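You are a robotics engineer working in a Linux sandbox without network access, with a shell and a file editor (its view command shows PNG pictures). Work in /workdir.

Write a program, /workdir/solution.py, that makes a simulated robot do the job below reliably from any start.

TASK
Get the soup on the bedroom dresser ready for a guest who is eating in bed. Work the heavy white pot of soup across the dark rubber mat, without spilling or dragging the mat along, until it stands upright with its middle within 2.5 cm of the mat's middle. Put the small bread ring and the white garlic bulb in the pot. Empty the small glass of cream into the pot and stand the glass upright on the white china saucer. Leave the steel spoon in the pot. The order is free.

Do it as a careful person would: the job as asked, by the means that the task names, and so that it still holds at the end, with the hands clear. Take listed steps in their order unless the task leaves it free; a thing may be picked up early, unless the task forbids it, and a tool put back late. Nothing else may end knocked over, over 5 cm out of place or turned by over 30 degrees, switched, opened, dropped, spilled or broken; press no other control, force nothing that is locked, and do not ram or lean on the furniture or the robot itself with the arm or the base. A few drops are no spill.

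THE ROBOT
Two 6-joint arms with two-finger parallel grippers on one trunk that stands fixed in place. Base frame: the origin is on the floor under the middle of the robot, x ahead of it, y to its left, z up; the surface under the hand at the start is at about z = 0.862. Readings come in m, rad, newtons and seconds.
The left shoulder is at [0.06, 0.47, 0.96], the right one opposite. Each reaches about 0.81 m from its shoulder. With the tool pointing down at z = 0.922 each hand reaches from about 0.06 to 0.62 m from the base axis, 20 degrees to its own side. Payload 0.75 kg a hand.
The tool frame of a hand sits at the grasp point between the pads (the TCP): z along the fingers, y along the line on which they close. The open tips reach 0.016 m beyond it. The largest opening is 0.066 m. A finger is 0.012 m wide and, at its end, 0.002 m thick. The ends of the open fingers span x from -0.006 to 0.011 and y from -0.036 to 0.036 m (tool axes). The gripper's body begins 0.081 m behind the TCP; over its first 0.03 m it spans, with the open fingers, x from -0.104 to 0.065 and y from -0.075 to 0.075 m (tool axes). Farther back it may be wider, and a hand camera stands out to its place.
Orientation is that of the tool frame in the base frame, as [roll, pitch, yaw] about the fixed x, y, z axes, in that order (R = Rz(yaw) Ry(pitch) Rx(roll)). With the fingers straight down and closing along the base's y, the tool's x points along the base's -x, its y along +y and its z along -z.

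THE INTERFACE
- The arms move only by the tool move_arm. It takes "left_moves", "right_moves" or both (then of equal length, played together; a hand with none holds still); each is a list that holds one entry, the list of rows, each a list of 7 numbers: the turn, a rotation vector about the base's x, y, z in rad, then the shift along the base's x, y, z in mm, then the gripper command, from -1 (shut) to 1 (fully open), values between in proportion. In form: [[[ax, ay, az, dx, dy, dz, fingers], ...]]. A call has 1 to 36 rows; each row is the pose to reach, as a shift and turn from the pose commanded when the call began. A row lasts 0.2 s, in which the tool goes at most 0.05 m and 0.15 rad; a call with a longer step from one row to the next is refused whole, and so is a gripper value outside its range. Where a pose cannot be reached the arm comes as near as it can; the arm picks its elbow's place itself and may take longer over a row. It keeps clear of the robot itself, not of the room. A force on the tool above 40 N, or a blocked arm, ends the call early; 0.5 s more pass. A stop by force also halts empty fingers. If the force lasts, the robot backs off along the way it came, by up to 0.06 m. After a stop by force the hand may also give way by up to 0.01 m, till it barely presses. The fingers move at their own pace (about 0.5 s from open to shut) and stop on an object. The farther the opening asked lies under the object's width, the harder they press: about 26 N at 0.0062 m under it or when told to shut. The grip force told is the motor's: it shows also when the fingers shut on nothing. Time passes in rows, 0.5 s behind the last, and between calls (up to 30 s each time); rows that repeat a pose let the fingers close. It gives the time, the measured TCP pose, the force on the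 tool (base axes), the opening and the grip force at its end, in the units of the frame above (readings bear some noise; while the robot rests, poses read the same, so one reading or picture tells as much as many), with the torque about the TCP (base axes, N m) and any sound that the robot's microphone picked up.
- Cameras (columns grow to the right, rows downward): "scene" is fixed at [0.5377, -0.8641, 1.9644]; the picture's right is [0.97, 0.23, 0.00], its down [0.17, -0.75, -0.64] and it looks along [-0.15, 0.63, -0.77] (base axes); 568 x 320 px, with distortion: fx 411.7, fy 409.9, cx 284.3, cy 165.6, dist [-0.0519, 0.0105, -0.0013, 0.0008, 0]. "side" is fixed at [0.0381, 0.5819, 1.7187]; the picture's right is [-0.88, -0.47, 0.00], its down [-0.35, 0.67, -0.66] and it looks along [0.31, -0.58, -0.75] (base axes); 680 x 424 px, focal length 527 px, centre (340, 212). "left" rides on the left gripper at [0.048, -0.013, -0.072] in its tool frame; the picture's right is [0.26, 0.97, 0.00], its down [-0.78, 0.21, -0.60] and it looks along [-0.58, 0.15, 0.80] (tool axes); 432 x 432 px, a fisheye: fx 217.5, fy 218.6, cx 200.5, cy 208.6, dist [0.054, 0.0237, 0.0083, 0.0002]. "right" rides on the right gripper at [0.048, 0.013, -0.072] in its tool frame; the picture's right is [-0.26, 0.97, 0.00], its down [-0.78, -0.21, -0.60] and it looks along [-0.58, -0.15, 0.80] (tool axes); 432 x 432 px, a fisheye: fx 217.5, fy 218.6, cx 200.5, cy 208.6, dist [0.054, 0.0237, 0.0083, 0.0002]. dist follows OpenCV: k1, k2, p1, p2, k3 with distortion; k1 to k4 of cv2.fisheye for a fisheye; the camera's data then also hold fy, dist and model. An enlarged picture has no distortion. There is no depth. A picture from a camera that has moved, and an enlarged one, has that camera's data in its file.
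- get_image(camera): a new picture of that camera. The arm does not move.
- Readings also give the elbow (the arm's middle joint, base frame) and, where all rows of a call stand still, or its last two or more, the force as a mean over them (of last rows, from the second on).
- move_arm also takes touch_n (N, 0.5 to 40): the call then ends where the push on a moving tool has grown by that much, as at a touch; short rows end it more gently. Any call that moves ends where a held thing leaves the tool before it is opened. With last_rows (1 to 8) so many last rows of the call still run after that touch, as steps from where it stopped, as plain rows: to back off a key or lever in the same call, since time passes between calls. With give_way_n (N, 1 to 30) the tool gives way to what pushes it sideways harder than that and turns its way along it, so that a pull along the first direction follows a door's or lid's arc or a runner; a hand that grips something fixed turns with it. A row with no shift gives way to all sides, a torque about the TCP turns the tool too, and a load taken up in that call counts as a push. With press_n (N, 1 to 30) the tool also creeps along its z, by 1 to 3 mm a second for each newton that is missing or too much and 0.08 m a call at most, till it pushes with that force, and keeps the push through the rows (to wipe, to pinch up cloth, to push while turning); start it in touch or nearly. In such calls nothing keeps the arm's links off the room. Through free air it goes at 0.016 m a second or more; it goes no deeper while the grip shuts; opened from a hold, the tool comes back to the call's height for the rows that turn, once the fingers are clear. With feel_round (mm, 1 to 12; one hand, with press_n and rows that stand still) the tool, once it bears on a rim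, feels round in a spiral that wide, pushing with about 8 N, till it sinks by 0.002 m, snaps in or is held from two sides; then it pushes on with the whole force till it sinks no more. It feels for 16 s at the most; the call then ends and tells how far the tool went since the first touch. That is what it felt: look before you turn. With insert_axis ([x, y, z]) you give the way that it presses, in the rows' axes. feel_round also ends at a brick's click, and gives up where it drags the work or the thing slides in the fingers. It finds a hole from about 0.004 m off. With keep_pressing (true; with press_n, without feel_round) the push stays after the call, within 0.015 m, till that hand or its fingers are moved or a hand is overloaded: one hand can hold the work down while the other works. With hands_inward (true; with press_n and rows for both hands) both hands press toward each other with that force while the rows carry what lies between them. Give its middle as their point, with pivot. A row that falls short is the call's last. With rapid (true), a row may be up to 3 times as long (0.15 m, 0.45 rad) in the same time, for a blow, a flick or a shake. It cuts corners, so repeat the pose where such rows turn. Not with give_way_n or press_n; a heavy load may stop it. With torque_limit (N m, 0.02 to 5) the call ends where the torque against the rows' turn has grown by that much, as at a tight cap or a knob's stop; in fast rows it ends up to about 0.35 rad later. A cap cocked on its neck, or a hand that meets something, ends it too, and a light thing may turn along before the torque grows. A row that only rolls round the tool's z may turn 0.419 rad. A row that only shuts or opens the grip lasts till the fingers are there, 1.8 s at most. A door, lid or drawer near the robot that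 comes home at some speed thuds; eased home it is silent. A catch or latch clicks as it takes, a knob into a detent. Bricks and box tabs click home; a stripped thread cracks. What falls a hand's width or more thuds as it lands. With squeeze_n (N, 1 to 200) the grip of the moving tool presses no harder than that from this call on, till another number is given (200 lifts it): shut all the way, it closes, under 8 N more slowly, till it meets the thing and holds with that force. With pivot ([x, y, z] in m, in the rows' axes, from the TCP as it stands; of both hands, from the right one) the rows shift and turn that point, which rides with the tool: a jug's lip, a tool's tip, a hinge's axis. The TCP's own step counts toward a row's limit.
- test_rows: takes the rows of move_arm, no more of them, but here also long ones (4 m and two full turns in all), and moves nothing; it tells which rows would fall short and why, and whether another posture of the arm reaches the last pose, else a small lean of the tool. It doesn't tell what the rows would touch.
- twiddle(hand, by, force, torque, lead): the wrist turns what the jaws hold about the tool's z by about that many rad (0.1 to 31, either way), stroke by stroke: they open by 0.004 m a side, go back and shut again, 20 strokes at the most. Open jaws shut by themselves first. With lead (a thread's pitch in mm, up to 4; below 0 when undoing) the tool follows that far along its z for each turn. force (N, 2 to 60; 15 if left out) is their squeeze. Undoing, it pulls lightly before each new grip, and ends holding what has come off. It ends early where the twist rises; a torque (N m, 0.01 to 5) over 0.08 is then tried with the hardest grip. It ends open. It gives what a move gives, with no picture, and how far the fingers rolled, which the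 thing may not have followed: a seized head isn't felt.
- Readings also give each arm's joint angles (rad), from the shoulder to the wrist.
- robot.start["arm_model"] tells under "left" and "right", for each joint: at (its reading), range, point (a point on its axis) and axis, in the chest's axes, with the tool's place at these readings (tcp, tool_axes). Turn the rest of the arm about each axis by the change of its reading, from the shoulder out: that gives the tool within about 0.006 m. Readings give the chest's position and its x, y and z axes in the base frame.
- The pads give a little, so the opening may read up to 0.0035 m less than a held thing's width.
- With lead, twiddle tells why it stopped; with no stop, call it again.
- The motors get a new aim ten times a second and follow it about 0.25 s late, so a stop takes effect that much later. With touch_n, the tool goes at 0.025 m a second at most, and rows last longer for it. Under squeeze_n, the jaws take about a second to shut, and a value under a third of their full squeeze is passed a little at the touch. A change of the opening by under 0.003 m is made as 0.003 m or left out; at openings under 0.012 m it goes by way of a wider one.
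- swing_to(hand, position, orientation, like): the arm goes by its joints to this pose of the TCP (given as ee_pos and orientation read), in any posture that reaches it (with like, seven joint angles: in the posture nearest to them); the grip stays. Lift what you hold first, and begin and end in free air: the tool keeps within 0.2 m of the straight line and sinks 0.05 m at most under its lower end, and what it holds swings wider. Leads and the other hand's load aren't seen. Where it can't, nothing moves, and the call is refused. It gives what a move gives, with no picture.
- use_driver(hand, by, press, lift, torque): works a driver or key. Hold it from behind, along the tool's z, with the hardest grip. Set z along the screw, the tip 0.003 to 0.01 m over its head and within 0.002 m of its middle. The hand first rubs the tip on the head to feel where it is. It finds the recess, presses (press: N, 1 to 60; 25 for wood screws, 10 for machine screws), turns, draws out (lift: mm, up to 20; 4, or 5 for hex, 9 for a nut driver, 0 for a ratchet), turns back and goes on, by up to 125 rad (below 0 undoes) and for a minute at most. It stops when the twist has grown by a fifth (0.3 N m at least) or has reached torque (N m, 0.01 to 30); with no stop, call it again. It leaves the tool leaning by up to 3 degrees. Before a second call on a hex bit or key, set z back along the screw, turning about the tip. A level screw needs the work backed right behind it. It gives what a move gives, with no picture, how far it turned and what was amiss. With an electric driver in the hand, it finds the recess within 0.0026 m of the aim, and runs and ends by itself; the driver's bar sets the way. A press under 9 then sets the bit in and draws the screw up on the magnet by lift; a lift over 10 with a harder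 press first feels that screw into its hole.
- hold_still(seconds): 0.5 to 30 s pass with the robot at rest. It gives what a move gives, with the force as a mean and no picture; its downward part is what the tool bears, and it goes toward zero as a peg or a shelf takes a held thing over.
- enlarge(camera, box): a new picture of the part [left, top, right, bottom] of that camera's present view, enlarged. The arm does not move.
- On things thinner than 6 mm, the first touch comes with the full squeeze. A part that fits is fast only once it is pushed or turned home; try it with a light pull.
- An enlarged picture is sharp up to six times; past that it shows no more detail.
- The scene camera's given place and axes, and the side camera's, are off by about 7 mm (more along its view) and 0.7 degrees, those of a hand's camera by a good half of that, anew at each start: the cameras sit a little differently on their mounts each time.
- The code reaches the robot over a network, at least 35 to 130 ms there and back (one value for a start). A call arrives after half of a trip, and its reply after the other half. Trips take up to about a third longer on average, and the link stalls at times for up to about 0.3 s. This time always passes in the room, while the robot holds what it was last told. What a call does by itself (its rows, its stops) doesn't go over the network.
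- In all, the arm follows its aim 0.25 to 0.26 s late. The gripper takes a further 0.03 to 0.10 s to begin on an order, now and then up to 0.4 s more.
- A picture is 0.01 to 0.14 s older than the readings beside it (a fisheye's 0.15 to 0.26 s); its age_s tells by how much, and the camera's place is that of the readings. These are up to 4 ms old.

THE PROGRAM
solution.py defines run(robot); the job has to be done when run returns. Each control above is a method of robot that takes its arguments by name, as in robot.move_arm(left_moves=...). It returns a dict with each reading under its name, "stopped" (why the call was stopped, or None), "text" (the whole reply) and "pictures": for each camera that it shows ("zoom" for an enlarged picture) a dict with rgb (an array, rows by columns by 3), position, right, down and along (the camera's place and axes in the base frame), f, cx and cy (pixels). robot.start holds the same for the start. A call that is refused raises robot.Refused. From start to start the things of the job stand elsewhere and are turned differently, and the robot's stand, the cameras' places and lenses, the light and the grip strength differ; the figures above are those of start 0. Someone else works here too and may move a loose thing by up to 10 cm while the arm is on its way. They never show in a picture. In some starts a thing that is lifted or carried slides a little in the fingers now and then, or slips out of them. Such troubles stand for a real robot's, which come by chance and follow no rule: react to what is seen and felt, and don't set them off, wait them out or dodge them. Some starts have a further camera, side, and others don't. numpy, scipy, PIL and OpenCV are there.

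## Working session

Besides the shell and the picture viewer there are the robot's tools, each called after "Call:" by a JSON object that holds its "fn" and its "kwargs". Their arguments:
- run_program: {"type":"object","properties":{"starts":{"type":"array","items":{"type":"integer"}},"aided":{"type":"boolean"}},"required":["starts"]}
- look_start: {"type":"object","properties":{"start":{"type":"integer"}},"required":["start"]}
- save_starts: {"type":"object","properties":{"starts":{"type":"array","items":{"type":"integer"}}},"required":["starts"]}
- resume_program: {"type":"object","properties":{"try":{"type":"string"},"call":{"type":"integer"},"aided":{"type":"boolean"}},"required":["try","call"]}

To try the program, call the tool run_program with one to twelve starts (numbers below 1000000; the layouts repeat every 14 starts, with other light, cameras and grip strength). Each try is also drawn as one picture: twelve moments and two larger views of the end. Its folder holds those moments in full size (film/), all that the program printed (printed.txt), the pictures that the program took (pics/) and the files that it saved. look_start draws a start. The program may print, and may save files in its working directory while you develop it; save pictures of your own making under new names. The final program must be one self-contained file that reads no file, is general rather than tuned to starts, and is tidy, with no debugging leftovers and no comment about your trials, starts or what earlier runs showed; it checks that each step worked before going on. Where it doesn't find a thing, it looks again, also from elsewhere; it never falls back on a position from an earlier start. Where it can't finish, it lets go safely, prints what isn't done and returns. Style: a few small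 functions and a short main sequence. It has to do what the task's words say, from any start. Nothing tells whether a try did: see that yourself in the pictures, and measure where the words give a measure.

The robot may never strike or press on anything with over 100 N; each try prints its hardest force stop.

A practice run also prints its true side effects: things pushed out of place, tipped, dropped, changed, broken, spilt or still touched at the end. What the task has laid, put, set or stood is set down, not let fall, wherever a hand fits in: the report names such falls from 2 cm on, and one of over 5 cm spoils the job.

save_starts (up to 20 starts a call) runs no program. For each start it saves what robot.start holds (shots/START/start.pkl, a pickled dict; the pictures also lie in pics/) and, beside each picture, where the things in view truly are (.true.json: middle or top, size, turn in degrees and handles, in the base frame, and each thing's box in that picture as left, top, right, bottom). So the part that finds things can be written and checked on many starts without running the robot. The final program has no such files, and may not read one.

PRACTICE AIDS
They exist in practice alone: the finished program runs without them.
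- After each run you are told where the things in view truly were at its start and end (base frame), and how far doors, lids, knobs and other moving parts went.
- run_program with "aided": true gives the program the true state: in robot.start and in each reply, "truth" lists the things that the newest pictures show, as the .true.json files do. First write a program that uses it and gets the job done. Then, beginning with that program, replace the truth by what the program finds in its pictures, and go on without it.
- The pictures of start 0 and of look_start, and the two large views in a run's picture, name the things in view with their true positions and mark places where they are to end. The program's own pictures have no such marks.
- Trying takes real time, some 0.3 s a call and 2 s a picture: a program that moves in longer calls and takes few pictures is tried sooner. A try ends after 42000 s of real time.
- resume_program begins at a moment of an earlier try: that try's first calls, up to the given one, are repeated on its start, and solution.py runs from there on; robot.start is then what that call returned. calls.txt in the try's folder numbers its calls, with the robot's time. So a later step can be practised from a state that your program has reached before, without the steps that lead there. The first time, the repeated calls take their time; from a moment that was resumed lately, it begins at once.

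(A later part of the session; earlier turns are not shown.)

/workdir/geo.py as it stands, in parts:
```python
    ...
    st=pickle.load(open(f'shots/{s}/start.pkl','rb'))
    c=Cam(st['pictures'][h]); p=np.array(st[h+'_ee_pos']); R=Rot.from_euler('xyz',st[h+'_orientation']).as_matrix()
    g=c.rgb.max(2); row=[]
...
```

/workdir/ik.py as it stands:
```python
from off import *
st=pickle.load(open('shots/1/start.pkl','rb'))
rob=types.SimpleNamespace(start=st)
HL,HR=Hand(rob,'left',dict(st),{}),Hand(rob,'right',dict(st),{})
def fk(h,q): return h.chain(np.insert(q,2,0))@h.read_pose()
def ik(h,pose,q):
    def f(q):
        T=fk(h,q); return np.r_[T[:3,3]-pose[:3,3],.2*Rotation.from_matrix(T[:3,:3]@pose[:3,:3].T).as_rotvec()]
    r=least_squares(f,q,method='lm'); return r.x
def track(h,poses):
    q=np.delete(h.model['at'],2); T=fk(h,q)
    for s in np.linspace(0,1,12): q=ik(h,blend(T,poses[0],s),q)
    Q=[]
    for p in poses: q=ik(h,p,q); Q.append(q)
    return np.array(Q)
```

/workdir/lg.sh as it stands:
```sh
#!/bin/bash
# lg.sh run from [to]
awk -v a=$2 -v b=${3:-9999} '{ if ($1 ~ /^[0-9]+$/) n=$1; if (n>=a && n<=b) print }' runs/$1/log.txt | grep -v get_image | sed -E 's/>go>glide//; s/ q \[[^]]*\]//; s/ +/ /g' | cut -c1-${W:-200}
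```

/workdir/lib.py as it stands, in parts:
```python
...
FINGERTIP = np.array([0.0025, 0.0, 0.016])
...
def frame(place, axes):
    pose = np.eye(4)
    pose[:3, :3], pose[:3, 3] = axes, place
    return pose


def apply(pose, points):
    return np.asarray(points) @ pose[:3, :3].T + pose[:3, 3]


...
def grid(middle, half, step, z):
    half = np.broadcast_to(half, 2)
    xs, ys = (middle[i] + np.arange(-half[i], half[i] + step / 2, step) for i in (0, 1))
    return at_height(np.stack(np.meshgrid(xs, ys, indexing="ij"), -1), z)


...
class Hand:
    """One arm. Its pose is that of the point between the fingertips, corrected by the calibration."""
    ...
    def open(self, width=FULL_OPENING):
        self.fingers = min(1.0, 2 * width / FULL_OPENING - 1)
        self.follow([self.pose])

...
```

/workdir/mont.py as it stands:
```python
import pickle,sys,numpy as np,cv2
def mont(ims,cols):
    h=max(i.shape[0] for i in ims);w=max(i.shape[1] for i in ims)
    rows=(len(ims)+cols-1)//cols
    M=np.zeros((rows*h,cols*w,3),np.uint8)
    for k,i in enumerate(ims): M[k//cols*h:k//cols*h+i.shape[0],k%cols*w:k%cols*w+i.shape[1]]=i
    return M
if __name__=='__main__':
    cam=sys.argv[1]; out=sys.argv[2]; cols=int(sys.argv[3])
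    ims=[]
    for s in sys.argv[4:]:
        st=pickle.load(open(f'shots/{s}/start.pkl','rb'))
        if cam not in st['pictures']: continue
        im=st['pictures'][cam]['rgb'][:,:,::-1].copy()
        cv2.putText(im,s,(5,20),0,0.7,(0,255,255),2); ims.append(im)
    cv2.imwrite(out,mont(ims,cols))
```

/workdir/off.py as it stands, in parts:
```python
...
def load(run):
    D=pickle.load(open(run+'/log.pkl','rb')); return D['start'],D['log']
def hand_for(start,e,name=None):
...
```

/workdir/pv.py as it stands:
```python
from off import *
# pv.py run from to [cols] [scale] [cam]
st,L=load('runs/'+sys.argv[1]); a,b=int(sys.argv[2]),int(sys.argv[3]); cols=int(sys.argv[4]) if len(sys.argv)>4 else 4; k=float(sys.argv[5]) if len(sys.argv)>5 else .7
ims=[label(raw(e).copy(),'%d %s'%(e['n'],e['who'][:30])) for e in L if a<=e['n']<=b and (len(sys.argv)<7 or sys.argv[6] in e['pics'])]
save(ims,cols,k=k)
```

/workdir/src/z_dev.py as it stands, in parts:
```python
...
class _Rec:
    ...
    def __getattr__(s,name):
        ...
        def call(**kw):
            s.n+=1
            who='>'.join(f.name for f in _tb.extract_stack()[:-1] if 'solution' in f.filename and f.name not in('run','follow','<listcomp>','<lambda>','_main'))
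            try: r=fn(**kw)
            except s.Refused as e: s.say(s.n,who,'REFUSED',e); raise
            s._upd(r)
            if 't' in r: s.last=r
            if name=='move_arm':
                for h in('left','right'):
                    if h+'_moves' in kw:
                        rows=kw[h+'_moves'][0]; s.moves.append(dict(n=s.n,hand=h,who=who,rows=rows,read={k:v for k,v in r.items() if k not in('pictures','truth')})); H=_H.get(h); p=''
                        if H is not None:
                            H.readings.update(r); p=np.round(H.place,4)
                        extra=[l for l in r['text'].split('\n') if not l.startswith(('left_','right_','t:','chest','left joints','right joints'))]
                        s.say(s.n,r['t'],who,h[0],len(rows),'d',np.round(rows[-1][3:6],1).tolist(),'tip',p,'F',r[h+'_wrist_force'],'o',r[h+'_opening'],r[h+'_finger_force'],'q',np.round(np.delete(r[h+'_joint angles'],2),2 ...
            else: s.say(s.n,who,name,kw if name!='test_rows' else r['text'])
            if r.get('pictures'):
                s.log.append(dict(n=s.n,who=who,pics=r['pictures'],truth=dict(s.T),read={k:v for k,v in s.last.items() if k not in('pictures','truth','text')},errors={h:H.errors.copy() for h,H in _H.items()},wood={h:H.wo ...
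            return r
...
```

```bash
cd /workdir && W=150 ./lg.sh 007_start0 96 205 | grep -v 'travel\|settle'; grep -B1 want runs/007_start0/log.txt | cut -c1-100; python3 pv.py 007_start0 96 198 7 .5
```

```text
96 145.7 stand_glass>bear_down l 3 d [-0.4, 0.2, -14.7] tip [0.5173 0.1993 0.8925] F [2.7, 1.1, 5.7] o 0.0372 25.8
97 146.7 stand_glass>bear_down l 2 d [-4.2, 1.9, -7.7] tip [0.5164 0.2002 0.889 ] F [10.6, -5.9, 9.2] o 0.0372 25.9
98 147.4 stand_glass>bear_down l 1 d [-3.2, 1.0, -4.2] tip [0.5164 0.2002 0.8889] F [10.5, -5.3, 7.8] o 0.0372 25.8
100 148.4 stand_glass>open l 1 d [0.0, 0.0, 0.0] tip [0.511 0.202 0.8822] F [0.1, -0.6, 3.4] o 0.0661 0.1
101 150.6 stand_glass>lift l 8 d [0.0, 0.0, 70.0] tip [0.5065 0.2034 0.9266] F [1.2, -0.4, -8.5] o 0.0661 0.0
105 156.1 take_spoon>open r 1 d [0.0, 0.0, 0.0] tip [ 0.2484 -0.3596 1.1688] F [-7.5, -3.9, -14.7] o 0.03 0.1
# locate spoon 0.21 [ 0.495 -0.2878] -177.7 err [-161. -220.] z 0.866 yaw -90.0 tilt 0
# locate spoon 0.36 [ 0.5833 -0.3056] 89.3 err [ -73. -238.] z 0.866 yaw -90.0 tilt 0
# locate spoon -1.00 [ 0.6417 -0.3594] -174.7 err [ -15. -291.] z 0.866 yaw -90.0 tilt 0
# locate spoon 0.24 [ 0.4217 -0.3856] 114.7 err [-235. -318.] z 0.866 yaw -90.0 tilt 0
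# locate spoon -1.00 [ 0.5222 -0.4761] 111.7 err [-134. -408.] z 0.866 yaw -90.0 tilt 0
# locate spoon 0.58 [ 0.6556 -0.0628] 0.3 err [-1. 5.] z 0.866 yaw -90.0 tilt 0
# locate spoon 0.45 [ 0.645 -0.0672] 0.0 err [-11. 1.] z 0.866 yaw -90.0 tilt 0
126 186.7 take_spoon>bear_down r 3 d [0.8, 0.4, -16.0] tip [ 0.5566 -0.0651 0.8673] F [-8.5, -8.2, 4.2] o 0.03 0.1
127 187.7 take_spoon>bear_down r 2 d [-1.6, -2.1, -8.3] tip [ 0.5569 -0.065 0.867 ] F [6.6, 6.9, 12.9] o 0.0304 0.3
129 189.1 take_spoon>lift_held>shut r 3 d [0.0, 0.0, 0.0] tip [ 0.5583 -0.0677 0.8658] F [10.7, 10.5, 14.4] o 0.0084 25.9
130 190.9 take_spoon>lift_held>lift r 6 d [0.0, 0.0, 30.0] tip [ 0.5524 -0.0701 0.8752] F [-19.7, -19.3, -4.7] o 0.0084 25.5
132 193.3 lay_spoon_aside r 9 d [28.7, -109.0, 20.6] tip [ 0.5789 -0.1766 0.8809] F [23.7, 16.5, -1.3] o 0.0084 26.3
134 195.2 lay_spoon_aside>bear_down r 3 d [-0.0, -0.8, -15.6] tip [ 0.5816 -0.1789 0.8689] F [20.7, 14.3, -0.9] o 0.0084 26.4
135 196.2 lay_spoon_aside>bear_down r 2 d [-0.5, -0.2, -6.0] tip [ 0.582 -0.1802 0.8683] F [4.5, 2.9, -1.7] o 0.0084 26.8
137 197.2 lay_spoon_aside>open r 1 d [0.0, 0.0, 0.0] tip [ 0.5821 -0.1803 0.8683] F [4.3, 3.4, -2.0] o 0.0304 0.0
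138 198.9 lay_spoon_aside>lift r 6 d [0.0, 0.0, 73.7] tip [ 0.5817 -0.1793 0.9258] F [-1.7, -1.9, -9.8] o 0.0304 0.1
# locate spoon 0.45 [ 0.6784 -0.1819] -0.3 err [-3. -4.] z 0.866 yaw -89.0 tilt 0
140 200.8 pull_pot>open r 1 d [0.0, 0.0, 0.0] tip [ 0.5819 -0.1792 0.9272] F [6.1, 4.7, -6.8] o 0.0365 0.0
# locate pot 0.97 [0.4167 0.0311] 0.0 err [-3. 1.] z 0.908 yaw 0.0 tilt 0
149 210.2 pull_pot>shut r 3 d [0.0, 0.0, 0.0] tip [ 0.4155 -0.0406 0.9225] F [8.9, 11.1, 0.0] o 0.003 26.0
150 211.9 pull_pot r 6 d [0.5, -22.0, 0.0] tip [ 0.4124 -0.0564 0.9225] F [14.8, 26.7, 1.2] o 0.0027 26.5
## [0.416 0.015 0.912] [ 0.42 -0.05 0.864] -90.0 3
152 213.7 pull_pot r 6 d [1.7, -21.9, 0.0] tip [ 0.4129 -0.0776 0.9223] F [13.7, 24.8, -0.1] o 0.0027 25.6
## [ 0.417 -0.007 0.912] [ 0.42 -0.05 0.864] -90.0 3
154 215.6 pull_pot r 6 d [2.4, -21.9, 0.1] tip [ 0.4155 -0.1004 0.9228] F [14.3, 23.6, -0.6] o 0.0027 25.8
## [ 0.42 -0.029 0.911] [ 0.42 -0.05 0.864] -90.0 3
156 217.0 pull_pot r 4 d [1.6, -15.7, -0.3] tip [ 0.4167 -0.1152 0.9228] F [14.0, 22.0, -0.3] o 0.0027 26.9
## [ 0.421 -0.044 0.912] [ 0.42 -0.051 0.864] -90.0 3
158 218.0 pull_pot>open r 1 d [0.0, 0.0, 0.0] tip [ 0.4193 -0.12 0.9238] F [13.8, 18.9, -0.1] o 0.0357 0.1
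159 220.2 pull_pot>lift r 8 d [0.0, 0.0, 98.2] tip [ 0.4201 -0.1171 1.019 ] F [-0.8, -0.4, -10.1] o 0.0357 0.0
# locate pot 0.93 [ 0.4216 -0.0373] 0.0 err [1. 5.] z 0.908 yaw 0.0 tilt 0
# locate garlic 0.64 [ 0.4228 -0.3767] 0.0 err [-4. 4.] z 0.882 yaw 21.0 tilt 10
# locate bread ring 0.93 [ 0.3678 -0.278 ] 0.0 err [-7. 1.] z 0.867 yaw -116.0 tilt 0
165 225.3 take_food>open r 1 d [0.0, 0.0, 0.0] tip [ 0.2691 -0.1711 1.1632] F [6.3, 15.5, 14.4] o 0.0657 0.0
# locate bread ring 0.99 [ 0.3711 -0.2764] 0.0 err [-4. 3.] z 0.867 yaw -116.0 tilt 0
173 235.1 take_food>lift_held>shut r 3 d [0.0, 0.0, 0.0] tip [ 0.3672 -0.2701 0.8626] F [3.2, 7.7, 11.7] o 0.0445 9.5
174 236.9 take_food>lift_held>lift r 6 d [0.0, 0.0, 30.0] tip [ 0.3641 -0.2787 0.876 ] F [-0.2, 0.9, -11.2] o 0.0445 9.4
# locate pot 0.75 [ 0.416 -0.035] 0.0 err [-5. 7.] z 0.908 yaw 0.0 tilt 0
188 250.4 lay_in_pot>open r 1 d [0.0, 0.0, 0.0] tip [ 0.4294 -0.0205 0.8811] F [4.4, 5.8, 6.1] o 0.0536 0.0
194 255.4 take_food>open r 1 d [0.0, 0.0, 0.0] tip [ 0.4161 -0.0348 0.9838] F [-3.5, -4.8, -9.9] o 0.0661 0.1
# locate garlic 0.43 [ 0.4222 -0.3789] 0.0 err [-5. 2.] z 0.882 yaw 21.0 tilt 10
203 267.3 take_food>lift_held>shut r 3 d [0.0, 0.0, 0.0] tip [ 0.4227 -0.3795 0.8719] F [-2.6, 0.3, 2.5] o 0.0464 9.6
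204 269.0 take_food>lift_held>lift r 6 d [0.0, 0.0, 30.0] tip [ 0.4166 -0.3808 0.8831] F [-1.0, 0.1, -11.2] o 0.0464 8.8
79 121.4 pour>glide l 12 d [-12.7, -12.7, 8.7] tip [0.3864 0.0091 0.9666] F [3.0, -3.6, 5.0] o 0.037
## want [0.4001 0.0181 0.9683]
--
81 124.4 pour>glide l 12 d [11.6, -5.6, 28.5] tip [ 0.3962 -0.0074  0.9813] F [16.5, -12.2, -1.9] o 
## want [0.3981 0.0035 0.9951]
--
83 127.5 pour>glide l 12 d [14.2, 15.3, 57.3] tip [0.4198 0.0005 1.0562] F [13.7, -8.4, -6.1] o 0.03
## want [0.4104 0.008  1.0386]
```

View /workdir/view/a.png

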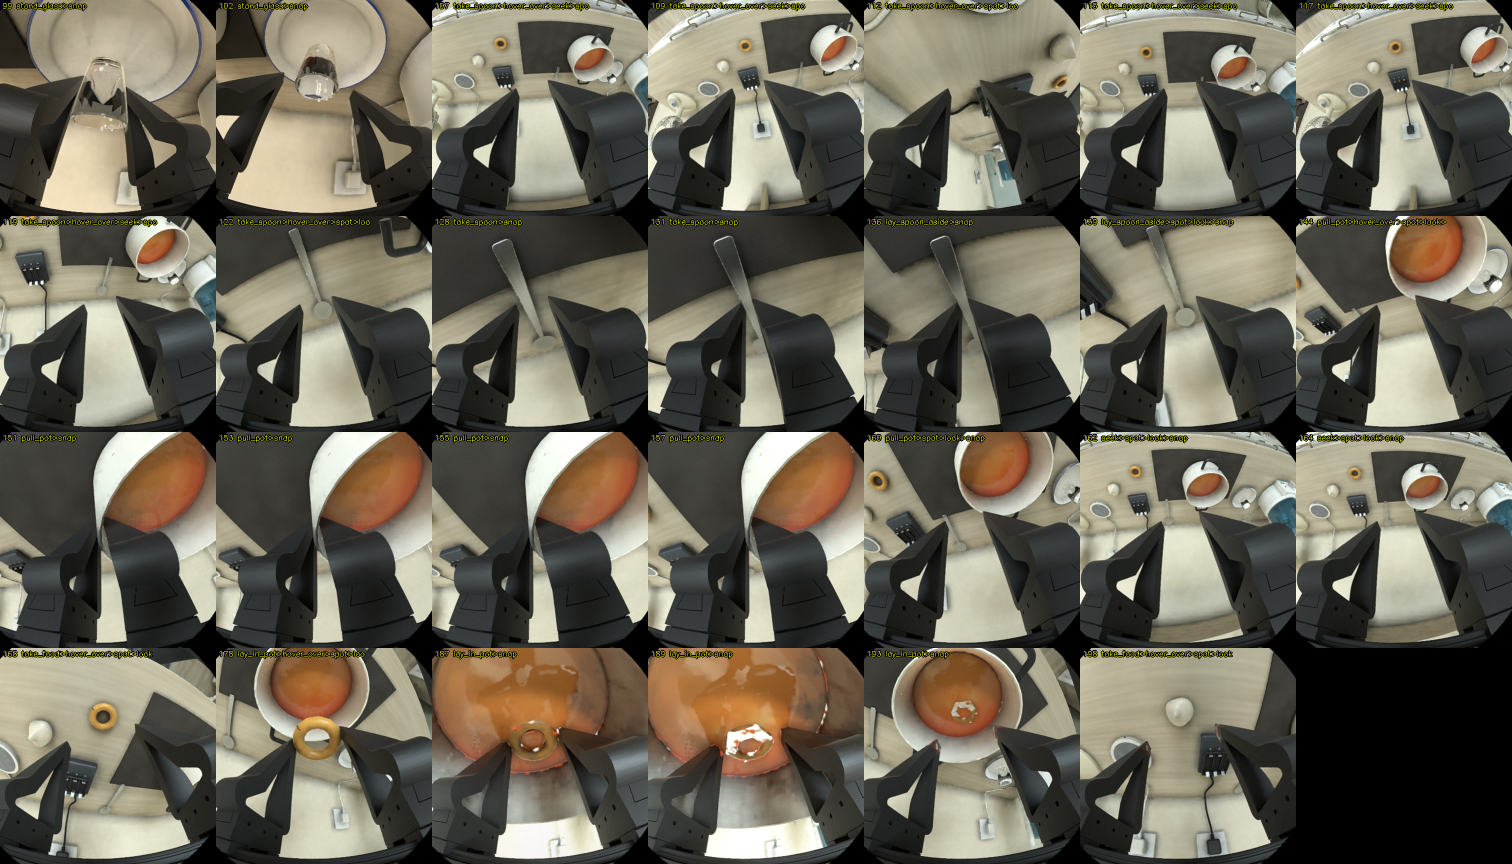

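```bash
cd /workdir && cat > lag.py <<'EOF'
from off import *
import ik as IK
import matplotlib; matplotlib.use('Agg'); import matplotlib.pyplot as plt
D=pickle.load(open('runs/'+sys.argv[1]+'/log.pkl','rb')); st=D['start']
fig,ax=plt.subplots(2,6,figsize=(16,6))
for r,name in enumerate(('right','left')):
    h=Hand(types.SimpleNamespace(start=st),name,dict(st),{})
    R=Rotation.from_euler('xyz',st[name+'_orientation']).as_matrix(); p=np.array(st[name+'_ee_pos']); q0=np.delete(st[name+'_joint angles'],2); X=[]
    for m in D['moves']:
        if m['hand']!=name: continue
        row=np.array(m['rows'][-1]); R=Rotation.from_rotvec(row[:3]).as_matrix()@R; p=p+row[3:6]/1e3
        q=np.delete(m['read'][name+'_joint angles'],2)
        qc=IK.ik(h,frame(p+R@FINGERTIP,R),q); X.append(np.r_[q-q0,qc-q,m['n']]); q0=q
        if 'reach' in m['read']['text']: print(name,m['n'],'reach')
    X=np.array(X)
    for j in range(6): ax[r,j].scatter(np.arcsinh(X[:,j]*100),np.degrees(X[:,6+j]),c=X[:,12],s=10); ax[r,j].grid()
plt.tight_layout(); plt.savefig('view/a.png',dpi=80)
EOF
python3 lag.py 007_start0; python3 - <<'EOF'
import pickle
st=pickle.load(open('/workdir/shots/0/start.pkl','rb'))
for k,v in st['arm_model']['right'].items(): print(k,v)
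EOF
```

```text
at [1.03777, 0.22253, 0.0, 0.78906, -0.00017, 2.14204, 1.03742]
range [[-3.05433, 3.05433], [-1.81514, 1.22173], [0.0, 0.0], [0.03491, 3.10669], [-3.05433, 3.05433], [-1.8326, 2.19911], [-3.05433, 3.05433]]
point [[0.06, -0.47, -0.0481], [0.06, -0.47, 0.0], [0.06, -0.47, 0.0], [0.1232, -0.3629, 0.2795], [0.2093, -0.2169, 0.3855], [0.2524, -0.1439, 0.4386], [0.2517, -0.145, 0.3338]]
axis [[0.0, 0.0, 1.0], [-0.8613, 0.5081, 0.0], [0.0, 0.0, 0.0], [-0.8613, 0.5081, 0.0], [0.4307, 0.7302, 0.5304], [-0.8613, 0.5082, -0.0002], [-0.006, -0.0106, -0.9999]]
slides [False, False, False, False, False, False, False]
tcp [0.2512, -0.146, 0.2388]
tool_axes [[-1.0, 0.0006, 0.0052], [0.0005, 0.9999, -0.0106], [-0.0052, -0.0106, -0.9999]]Traceback (most recent call last):
  File "/workdir/lag.py", line 3, in <module>
    import matplotlib; matplotlib.use('Agg'); import matplotlib.pyplot as plt
    ^^^^^^^^^^^^^^^^^
ModuleNotFoundError: No module named 'matplotlib'
```

View /workdir/view/a.png

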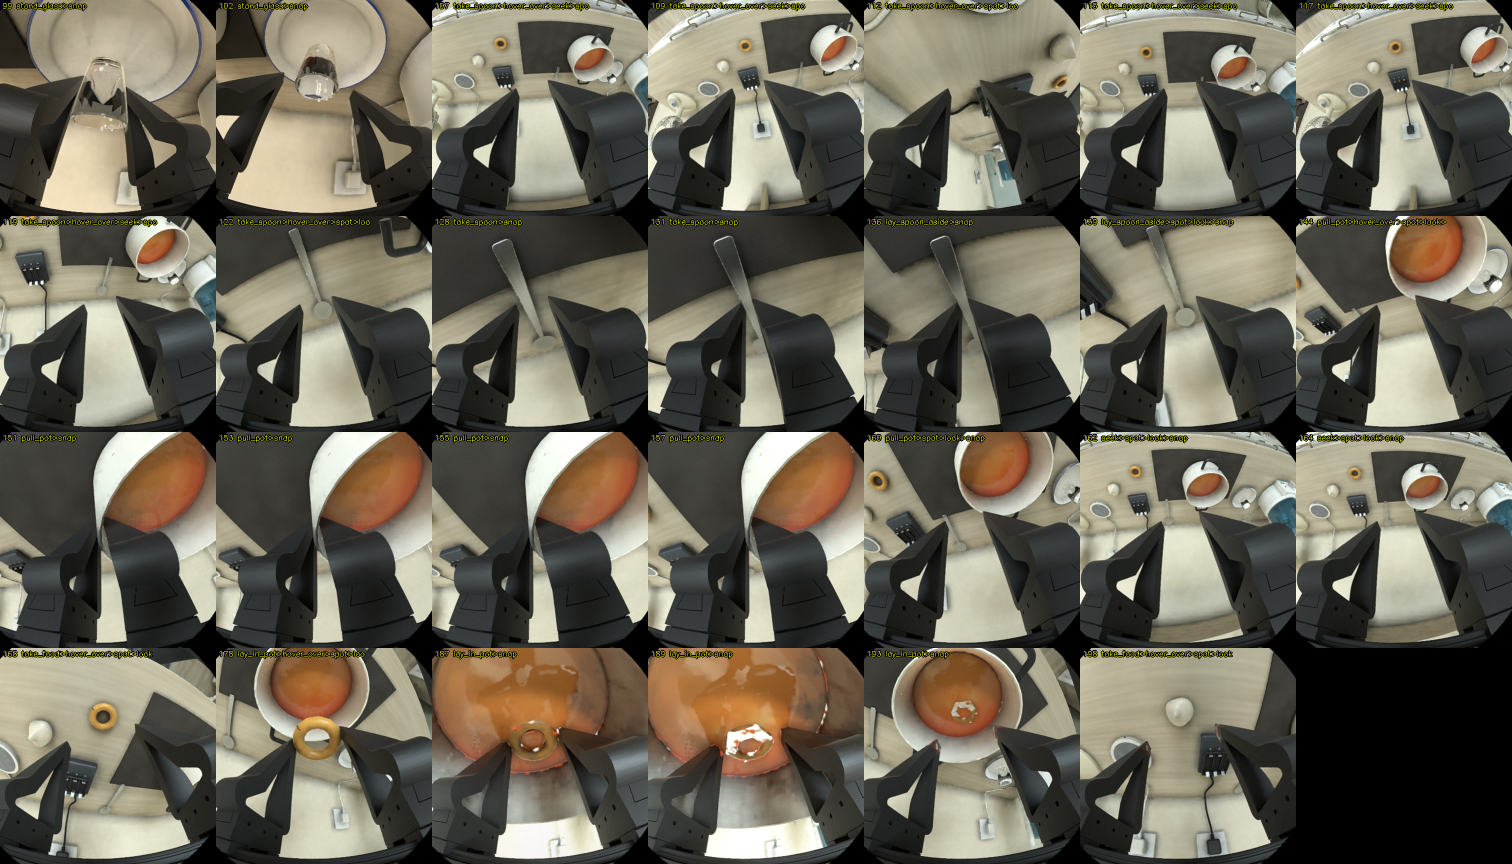

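```bash
cd /workdir && cat > lag.py <<'EOF'
from off import *
import ik as IK
for run in sys.argv[1:]:
  D=pickle.load(open('runs/'+run+'/log.pkl','rb')); st=D['start']
  for r,name in enumerate(('right','left')):
    h=Hand(types.SimpleNamespace(start=st),name,dict(st),{})
    R=Rotation.from_euler('xyz',st[name+'_orientation']).as_matrix(); p=np.array(st[name+'_ee_pos']); q0=np.delete(st[name+'_joint angles'],2); X=[]; fe=0
    for m in D['moves']:
        if m['hand']!=name: continue
        row=np.array(m['rows'][-1]); R=Rotation.from_rotvec(row[:3]).as_matrix()@R; p=p+row[3:6]/1e3
        q=np.delete(m['read'][name+'_joint angles'],2)
        fe=max(fe,np.linalg.norm(apply(IK.fk(h,q),-FINGERTIP)-m['read'][name+'_ee_pos']))
        qc=IK.ik(h,frame(p+R@FINGERTIP,R),q); X.append(np.r_[q-q0,qc-q,m['n']]); q0=q
        if 'reach' in m['read']['text']: print(name,m['n'],'reach')
    X=np.array(X); print(run,name,'fk err',fe)
    for j in range(6):
        f=lambda k:np.round(np.percentile(np.degrees(X[k,6+j]),[10,50,90]),2) if k.any() else ''
        print('  ',j,'neg',f(X[:,j]<-.02),'pos',f(X[:,j]>.02))
EOF
python3 lag.py 007_start0
```

```text
007_start0 right fk err 0.0011044611058050858
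   0 neg [-0.39  0.24  0.78] pos [0.17 0.45 0.7 ]
   1 neg [-1.51 -1.2  -0.71] pos [0.7  1.21 1.52]
   2 neg [-4.01 -1.87 -0.23] pos [-1.91 -0.45  0.49]
   3 neg [-1.22 -0.6  -0.45] pos [-0.89 -0.63 -0.23]
   4 neg [-0.76  0.35  1.  ] pos [-0.86  0.44  1.61]
   5 neg [-0.11  0.25  0.8 ] pos [0.22 0.6  1.01]
007_start0 left fk err 0.0014560613556173167
   0 neg [-0.61 -0.27  0.02] pos [-0.53 -0.32 -0.07]
   1 neg [-1.77 -0.91 -0.72] pos [0.08 0.35 0.9 ]
   2 neg [-1.52 -0.73 -0.38] pos [-0.6  -0.14  0.13]
   3 neg [-0.01  0.47  0.69] pos [-0.46  0.68  1.39]
   4 neg [-0.44 -0.17  0.27] pos [-0.05  0.32  0.76]
   5 neg [-1.11 -0.53  0.06] pos [-0.88 -0.4  -0.1 ]
```

```bash
cd /workdir && cat >> lag.py <<'EOF'
    if name=='right':
      for x in X[:64]: print(int(x[12]),' '.join('%6.1f'%v for v in np.degrees(x[:6])),'|',' '.join('%5.1f'%v for v in np.degrees(x[6:12])))
EOF
python3 lag.py 007_start0 | sed -n 8,72p
```

```text
1    5.0  -19.0   33.6  -18.3  -31.3  -13.0 |   0.3  -0.9   0.5  -0.5  -0.3   0.2
3  -17.2    8.1   -0.8   20.2   -9.8 -117.2 |   0.4   0.0   0.6  -0.9  -2.0   0.5
5    1.1    0.9   -0.1   -2.8   -1.8   71.2 |   0.8   0.6  -0.3  -1.2  -0.5   0.9
7    0.1    0.1    0.0    0.0   -0.2   69.9 |  -0.1   0.9  -0.7   0.3   0.2   0.2
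9   10.9    4.1    2.3    1.1   -7.1  -10.2 |   0.2   1.4  -1.0   0.2   0.5  -0.2
11  -23.7  -33.3   38.2    0.2   -8.1  -60.8 |   0.8  -0.4   0.7  -1.3  -1.1   1.3
13   -0.4   -0.1   -0.5    0.2    1.2   -0.6 |   1.2  -0.4  -0.3  -1.5  -0.9   1.9
14   -3.1    4.3  -30.1   -4.2   45.4    1.2 |   1.0   0.7   0.1  -1.4  -0.3   0.9
105    0.0    0.3   -0.3   -0.3    0.5    0.0 |   1.0   0.3   0.4  -1.1  -0.8   0.9
106   33.3   16.0   -8.7  -19.0  -18.8   47.9 |   0.2   1.4  -1.4  -0.5   0.0   0.5
108   -8.2  -13.2   12.9    2.0    1.2    4.9 |   0.1  -0.2   0.0  -0.1   0.3   0.7
110  -59.3   56.3  -49.1   45.4    6.4 -139.2 |   0.3  -1.0   1.6  -0.2  -2.2  -0.4
111    2.5    0.8   16.4   -7.7  -16.5   -3.7 |   0.7  -2.9   1.7  -0.6  -2.6  -0.1
113    0.1    0.0  -20.9   -0.1   18.0    5.1 |   0.5  -1.3   2.2  -0.5  -2.7   0.0
114   62.8  -41.6   36.8  -33.9   -6.1  129.9 |   0.3   0.9  -0.8  -0.6   0.4   0.6
116   -6.7  -14.8   16.2   -3.3   -0.7    7.2 |   0.2  -1.0   1.0  -0.5  -0.4   1.0
118   -8.1   18.3   -5.8    5.8  -31.1  -25.2 |   0.2   1.0  -1.2  -0.8  -0.4   0.4
120   -5.3   40.8  -48.3    3.4   16.7   14.4 |   0.2   2.5  -5.2  -0.6   2.7   0.5
121   -0.1    7.9   -0.7   -0.4   -6.5    3.8 |   0.3   2.1  -4.6  -0.5   1.7   0.2
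123    0.0    0.5    6.6   -0.6   -8.4    1.3 |   0.3   1.3  -2.3  -0.5   1.1   0.4
124    0.0    0.2    5.4    0.0   -4.9    0.3 |   0.3   1.5  -3.6  -0.5   2.1   0.1
125    0.0    0.1   -1.2    0.2    0.9   -0.6 |   0.3   2.0  -4.5  -0.5   2.5  -0.1
126    0.0    0.7    0.1    0.0   -1.4    0.0 |   0.3   2.2  -3.3  -0.8   1.8   0.5
127    0.3   -0.1    0.5   -0.8   -0.5    0.7 |   0.0   2.4  -2.5  -0.2   1.7   0.2
129   -0.3    0.0    0.3   -0.1   -0.2    0.0 |   0.3   2.4  -2.9  -0.1   1.8   0.2
130    0.0   -0.2   -2.1    0.9    4.1   -1.0 |   0.3   1.6  -4.6  -0.5   2.4   0.0
132  -10.7  -12.0   21.5    3.3  -11.7  -10.6 |   0.2  -1.3  -1.9  -0.5   1.0   0.7
133   -0.3   -0.1    0.7    0.3   -1.3   -0.3 |   0.2  -1.6  -1.4  -1.0   0.5   0.6
134   -0.1    0.0    2.3   -0.2   -3.3   -0.1 |   0.3  -1.0  -1.4  -1.3   0.7   0.9
135    0.0    0.0    0.0   -0.4    0.0    0.0 |   0.3  -0.4  -1.7  -1.0   1.0   0.7
137    0.0    0.0    0.0    0.0    0.0    0.0 |   0.3  -0.4  -1.7  -1.0   1.0   0.7
138    0.0   -1.7   -8.5    1.0   11.8   -1.9 |   0.3  -1.7  -2.1  -0.6   1.0   0.2
140    0.0   -0.2   -0.1    0.0    0.1   -0.4 |   0.3  -1.5  -2.0  -0.6   0.9   0.6
141    0.0   -0.6  -18.7    0.9   17.0   -2.5 |   0.3   1.2  -3.2  -0.5   1.6   0.4
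142   23.5    1.0   -0.7   -7.4   13.2   23.1 |   0.2   1.8  -3.4  -0.2   1.6   0.2
143    0.2    0.0    1.7    0.1   -2.4    1.4 |   0.1   0.8  -1.9  -0.1   0.8   0.4
145    0.0    0.1    6.5    0.2   -5.1    1.4 |   0.2  -0.8  -1.3  -0.4   0.3   0.5
146    0.1   -1.7    5.5   -0.2   -5.1    1.0 |   0.3  -1.2  -1.5  -0.5   0.6   0.4
147    0.0   -0.3    4.3   -0.4   -4.1    1.1 |   0.3  -1.1  -1.6  -0.4   0.6   0.2
148    0.1    0.0    3.7   -0.3   -4.2    0.7 |   0.1  -0.6  -2.1  -0.2   1.0  -0.4
149    0.1    0.0    0.0   -0.1   -0.1   -0.6 |  -0.0  -0.6  -2.1  -0.1   1.1   0.2
150   -0.9   -3.5    5.8    0.2   -2.8   -0.8 |  -0.6  -1.2  -1.0  -0.2   0.8   0.3
152   -1.6   -3.4    5.8    0.2   -2.7   -1.0 |  -0.6  -1.3  -1.2  -0.3   1.0   0.4
154   -2.0   -2.9    4.7    0.3   -1.6   -1.3 |  -0.4  -1.4  -1.0  -0.6   0.6   0.5
156   -1.2   -2.2    3.5    0.0   -1.8   -1.1 |  -0.5  -1.4  -0.9  -0.7   0.6   0.5
158   -0.6   -0.4    0.5   -0.1   -0.2    0.1 |   0.1  -1.0  -1.5  -0.6   0.9   0.5
159    0.0   -2.0  -15.4    1.5   17.2   -4.6 |   0.1  -0.9  -2.1  -0.4   1.0   0.3
161   17.7  -26.2    7.7   -9.8   13.5   -2.5 |   0.2  -0.9  -0.3  -0.5   0.5   0.2
163    0.2   -1.3    2.3   -0.2    0.2    1.3 |   0.2  -1.1   0.7  -0.5  -0.2   0.6
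165    0.2   -0.3    0.5   -0.2   -0.2    0.2 |   0.0  -0.8   0.2  -0.3   0.0   0.3
166  -36.3    4.4   17.5   23.9   -9.1  -49.0 |   0.8   1.0   0.1  -0.9  -0.6   0.8
167    1.4    7.7    7.5   -4.3  -11.2    1.5 |   1.1   1.2  -0.3  -1.2  -0.5   1.4
169    0.5    1.6    1.7   -0.2   -3.7    0.5 |   0.9   1.3  -0.3  -1.2  -0.3   1.3
170    0.1    1.9    1.5   -0.1   -3.3   -0.4 |   1.0   1.2  -0.1  -1.2  -0.6   1.4
171    0.0    1.7    2.1    0.0   -3.8    0.0 |   1.0   1.3  -0.3  -1.4  -0.6   1.7
172    0.2    2.0    1.6   -0.2   -3.5    0.5 |   0.8   1.3  -0.4  -1.3  -0.7   1.5
173    0.8    0.1    0.2    0.6   -0.5    0.0 |   0.0   1.2  -0.6  -1.9  -0.3   1.5
174   -0.6   -1.1   -1.5   -0.5    4.9   -0.1 |   0.7  -0.6  -1.5  -1.1   0.2   1.0
175   -0.1   -6.7  -18.0    0.4   24.8   -1.5 |   0.8  -1.0  -1.3  -0.8   0.3   0.3
176   16.9   36.0  -57.6   -0.2    5.9   -0.8 |   0.7   1.0  -1.8  -1.1   0.0   0.4
177    1.2    0.4    2.6    0.0   -2.5    1.9 |   0.5   1.5  -2.2  -1.1   0.9   0.4
179    0.1    0.0    8.0    0.0   -4.7    0.3 |   0.7  -1.6  -1.4  -1.1   0.2   0.5
180    0.5   -4.8    7.1   -0.1   -5.0    0.0 |   0.5  -1.6  -1.2  -1.0   0.2   0.6
181    0.0    0.0    2.8    0.0   -3.5    0.1 |   0.5  -0.8  -1.3  -1.0   0.3   0.5
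007_start0 left fk err 0.0014560613556173167
```

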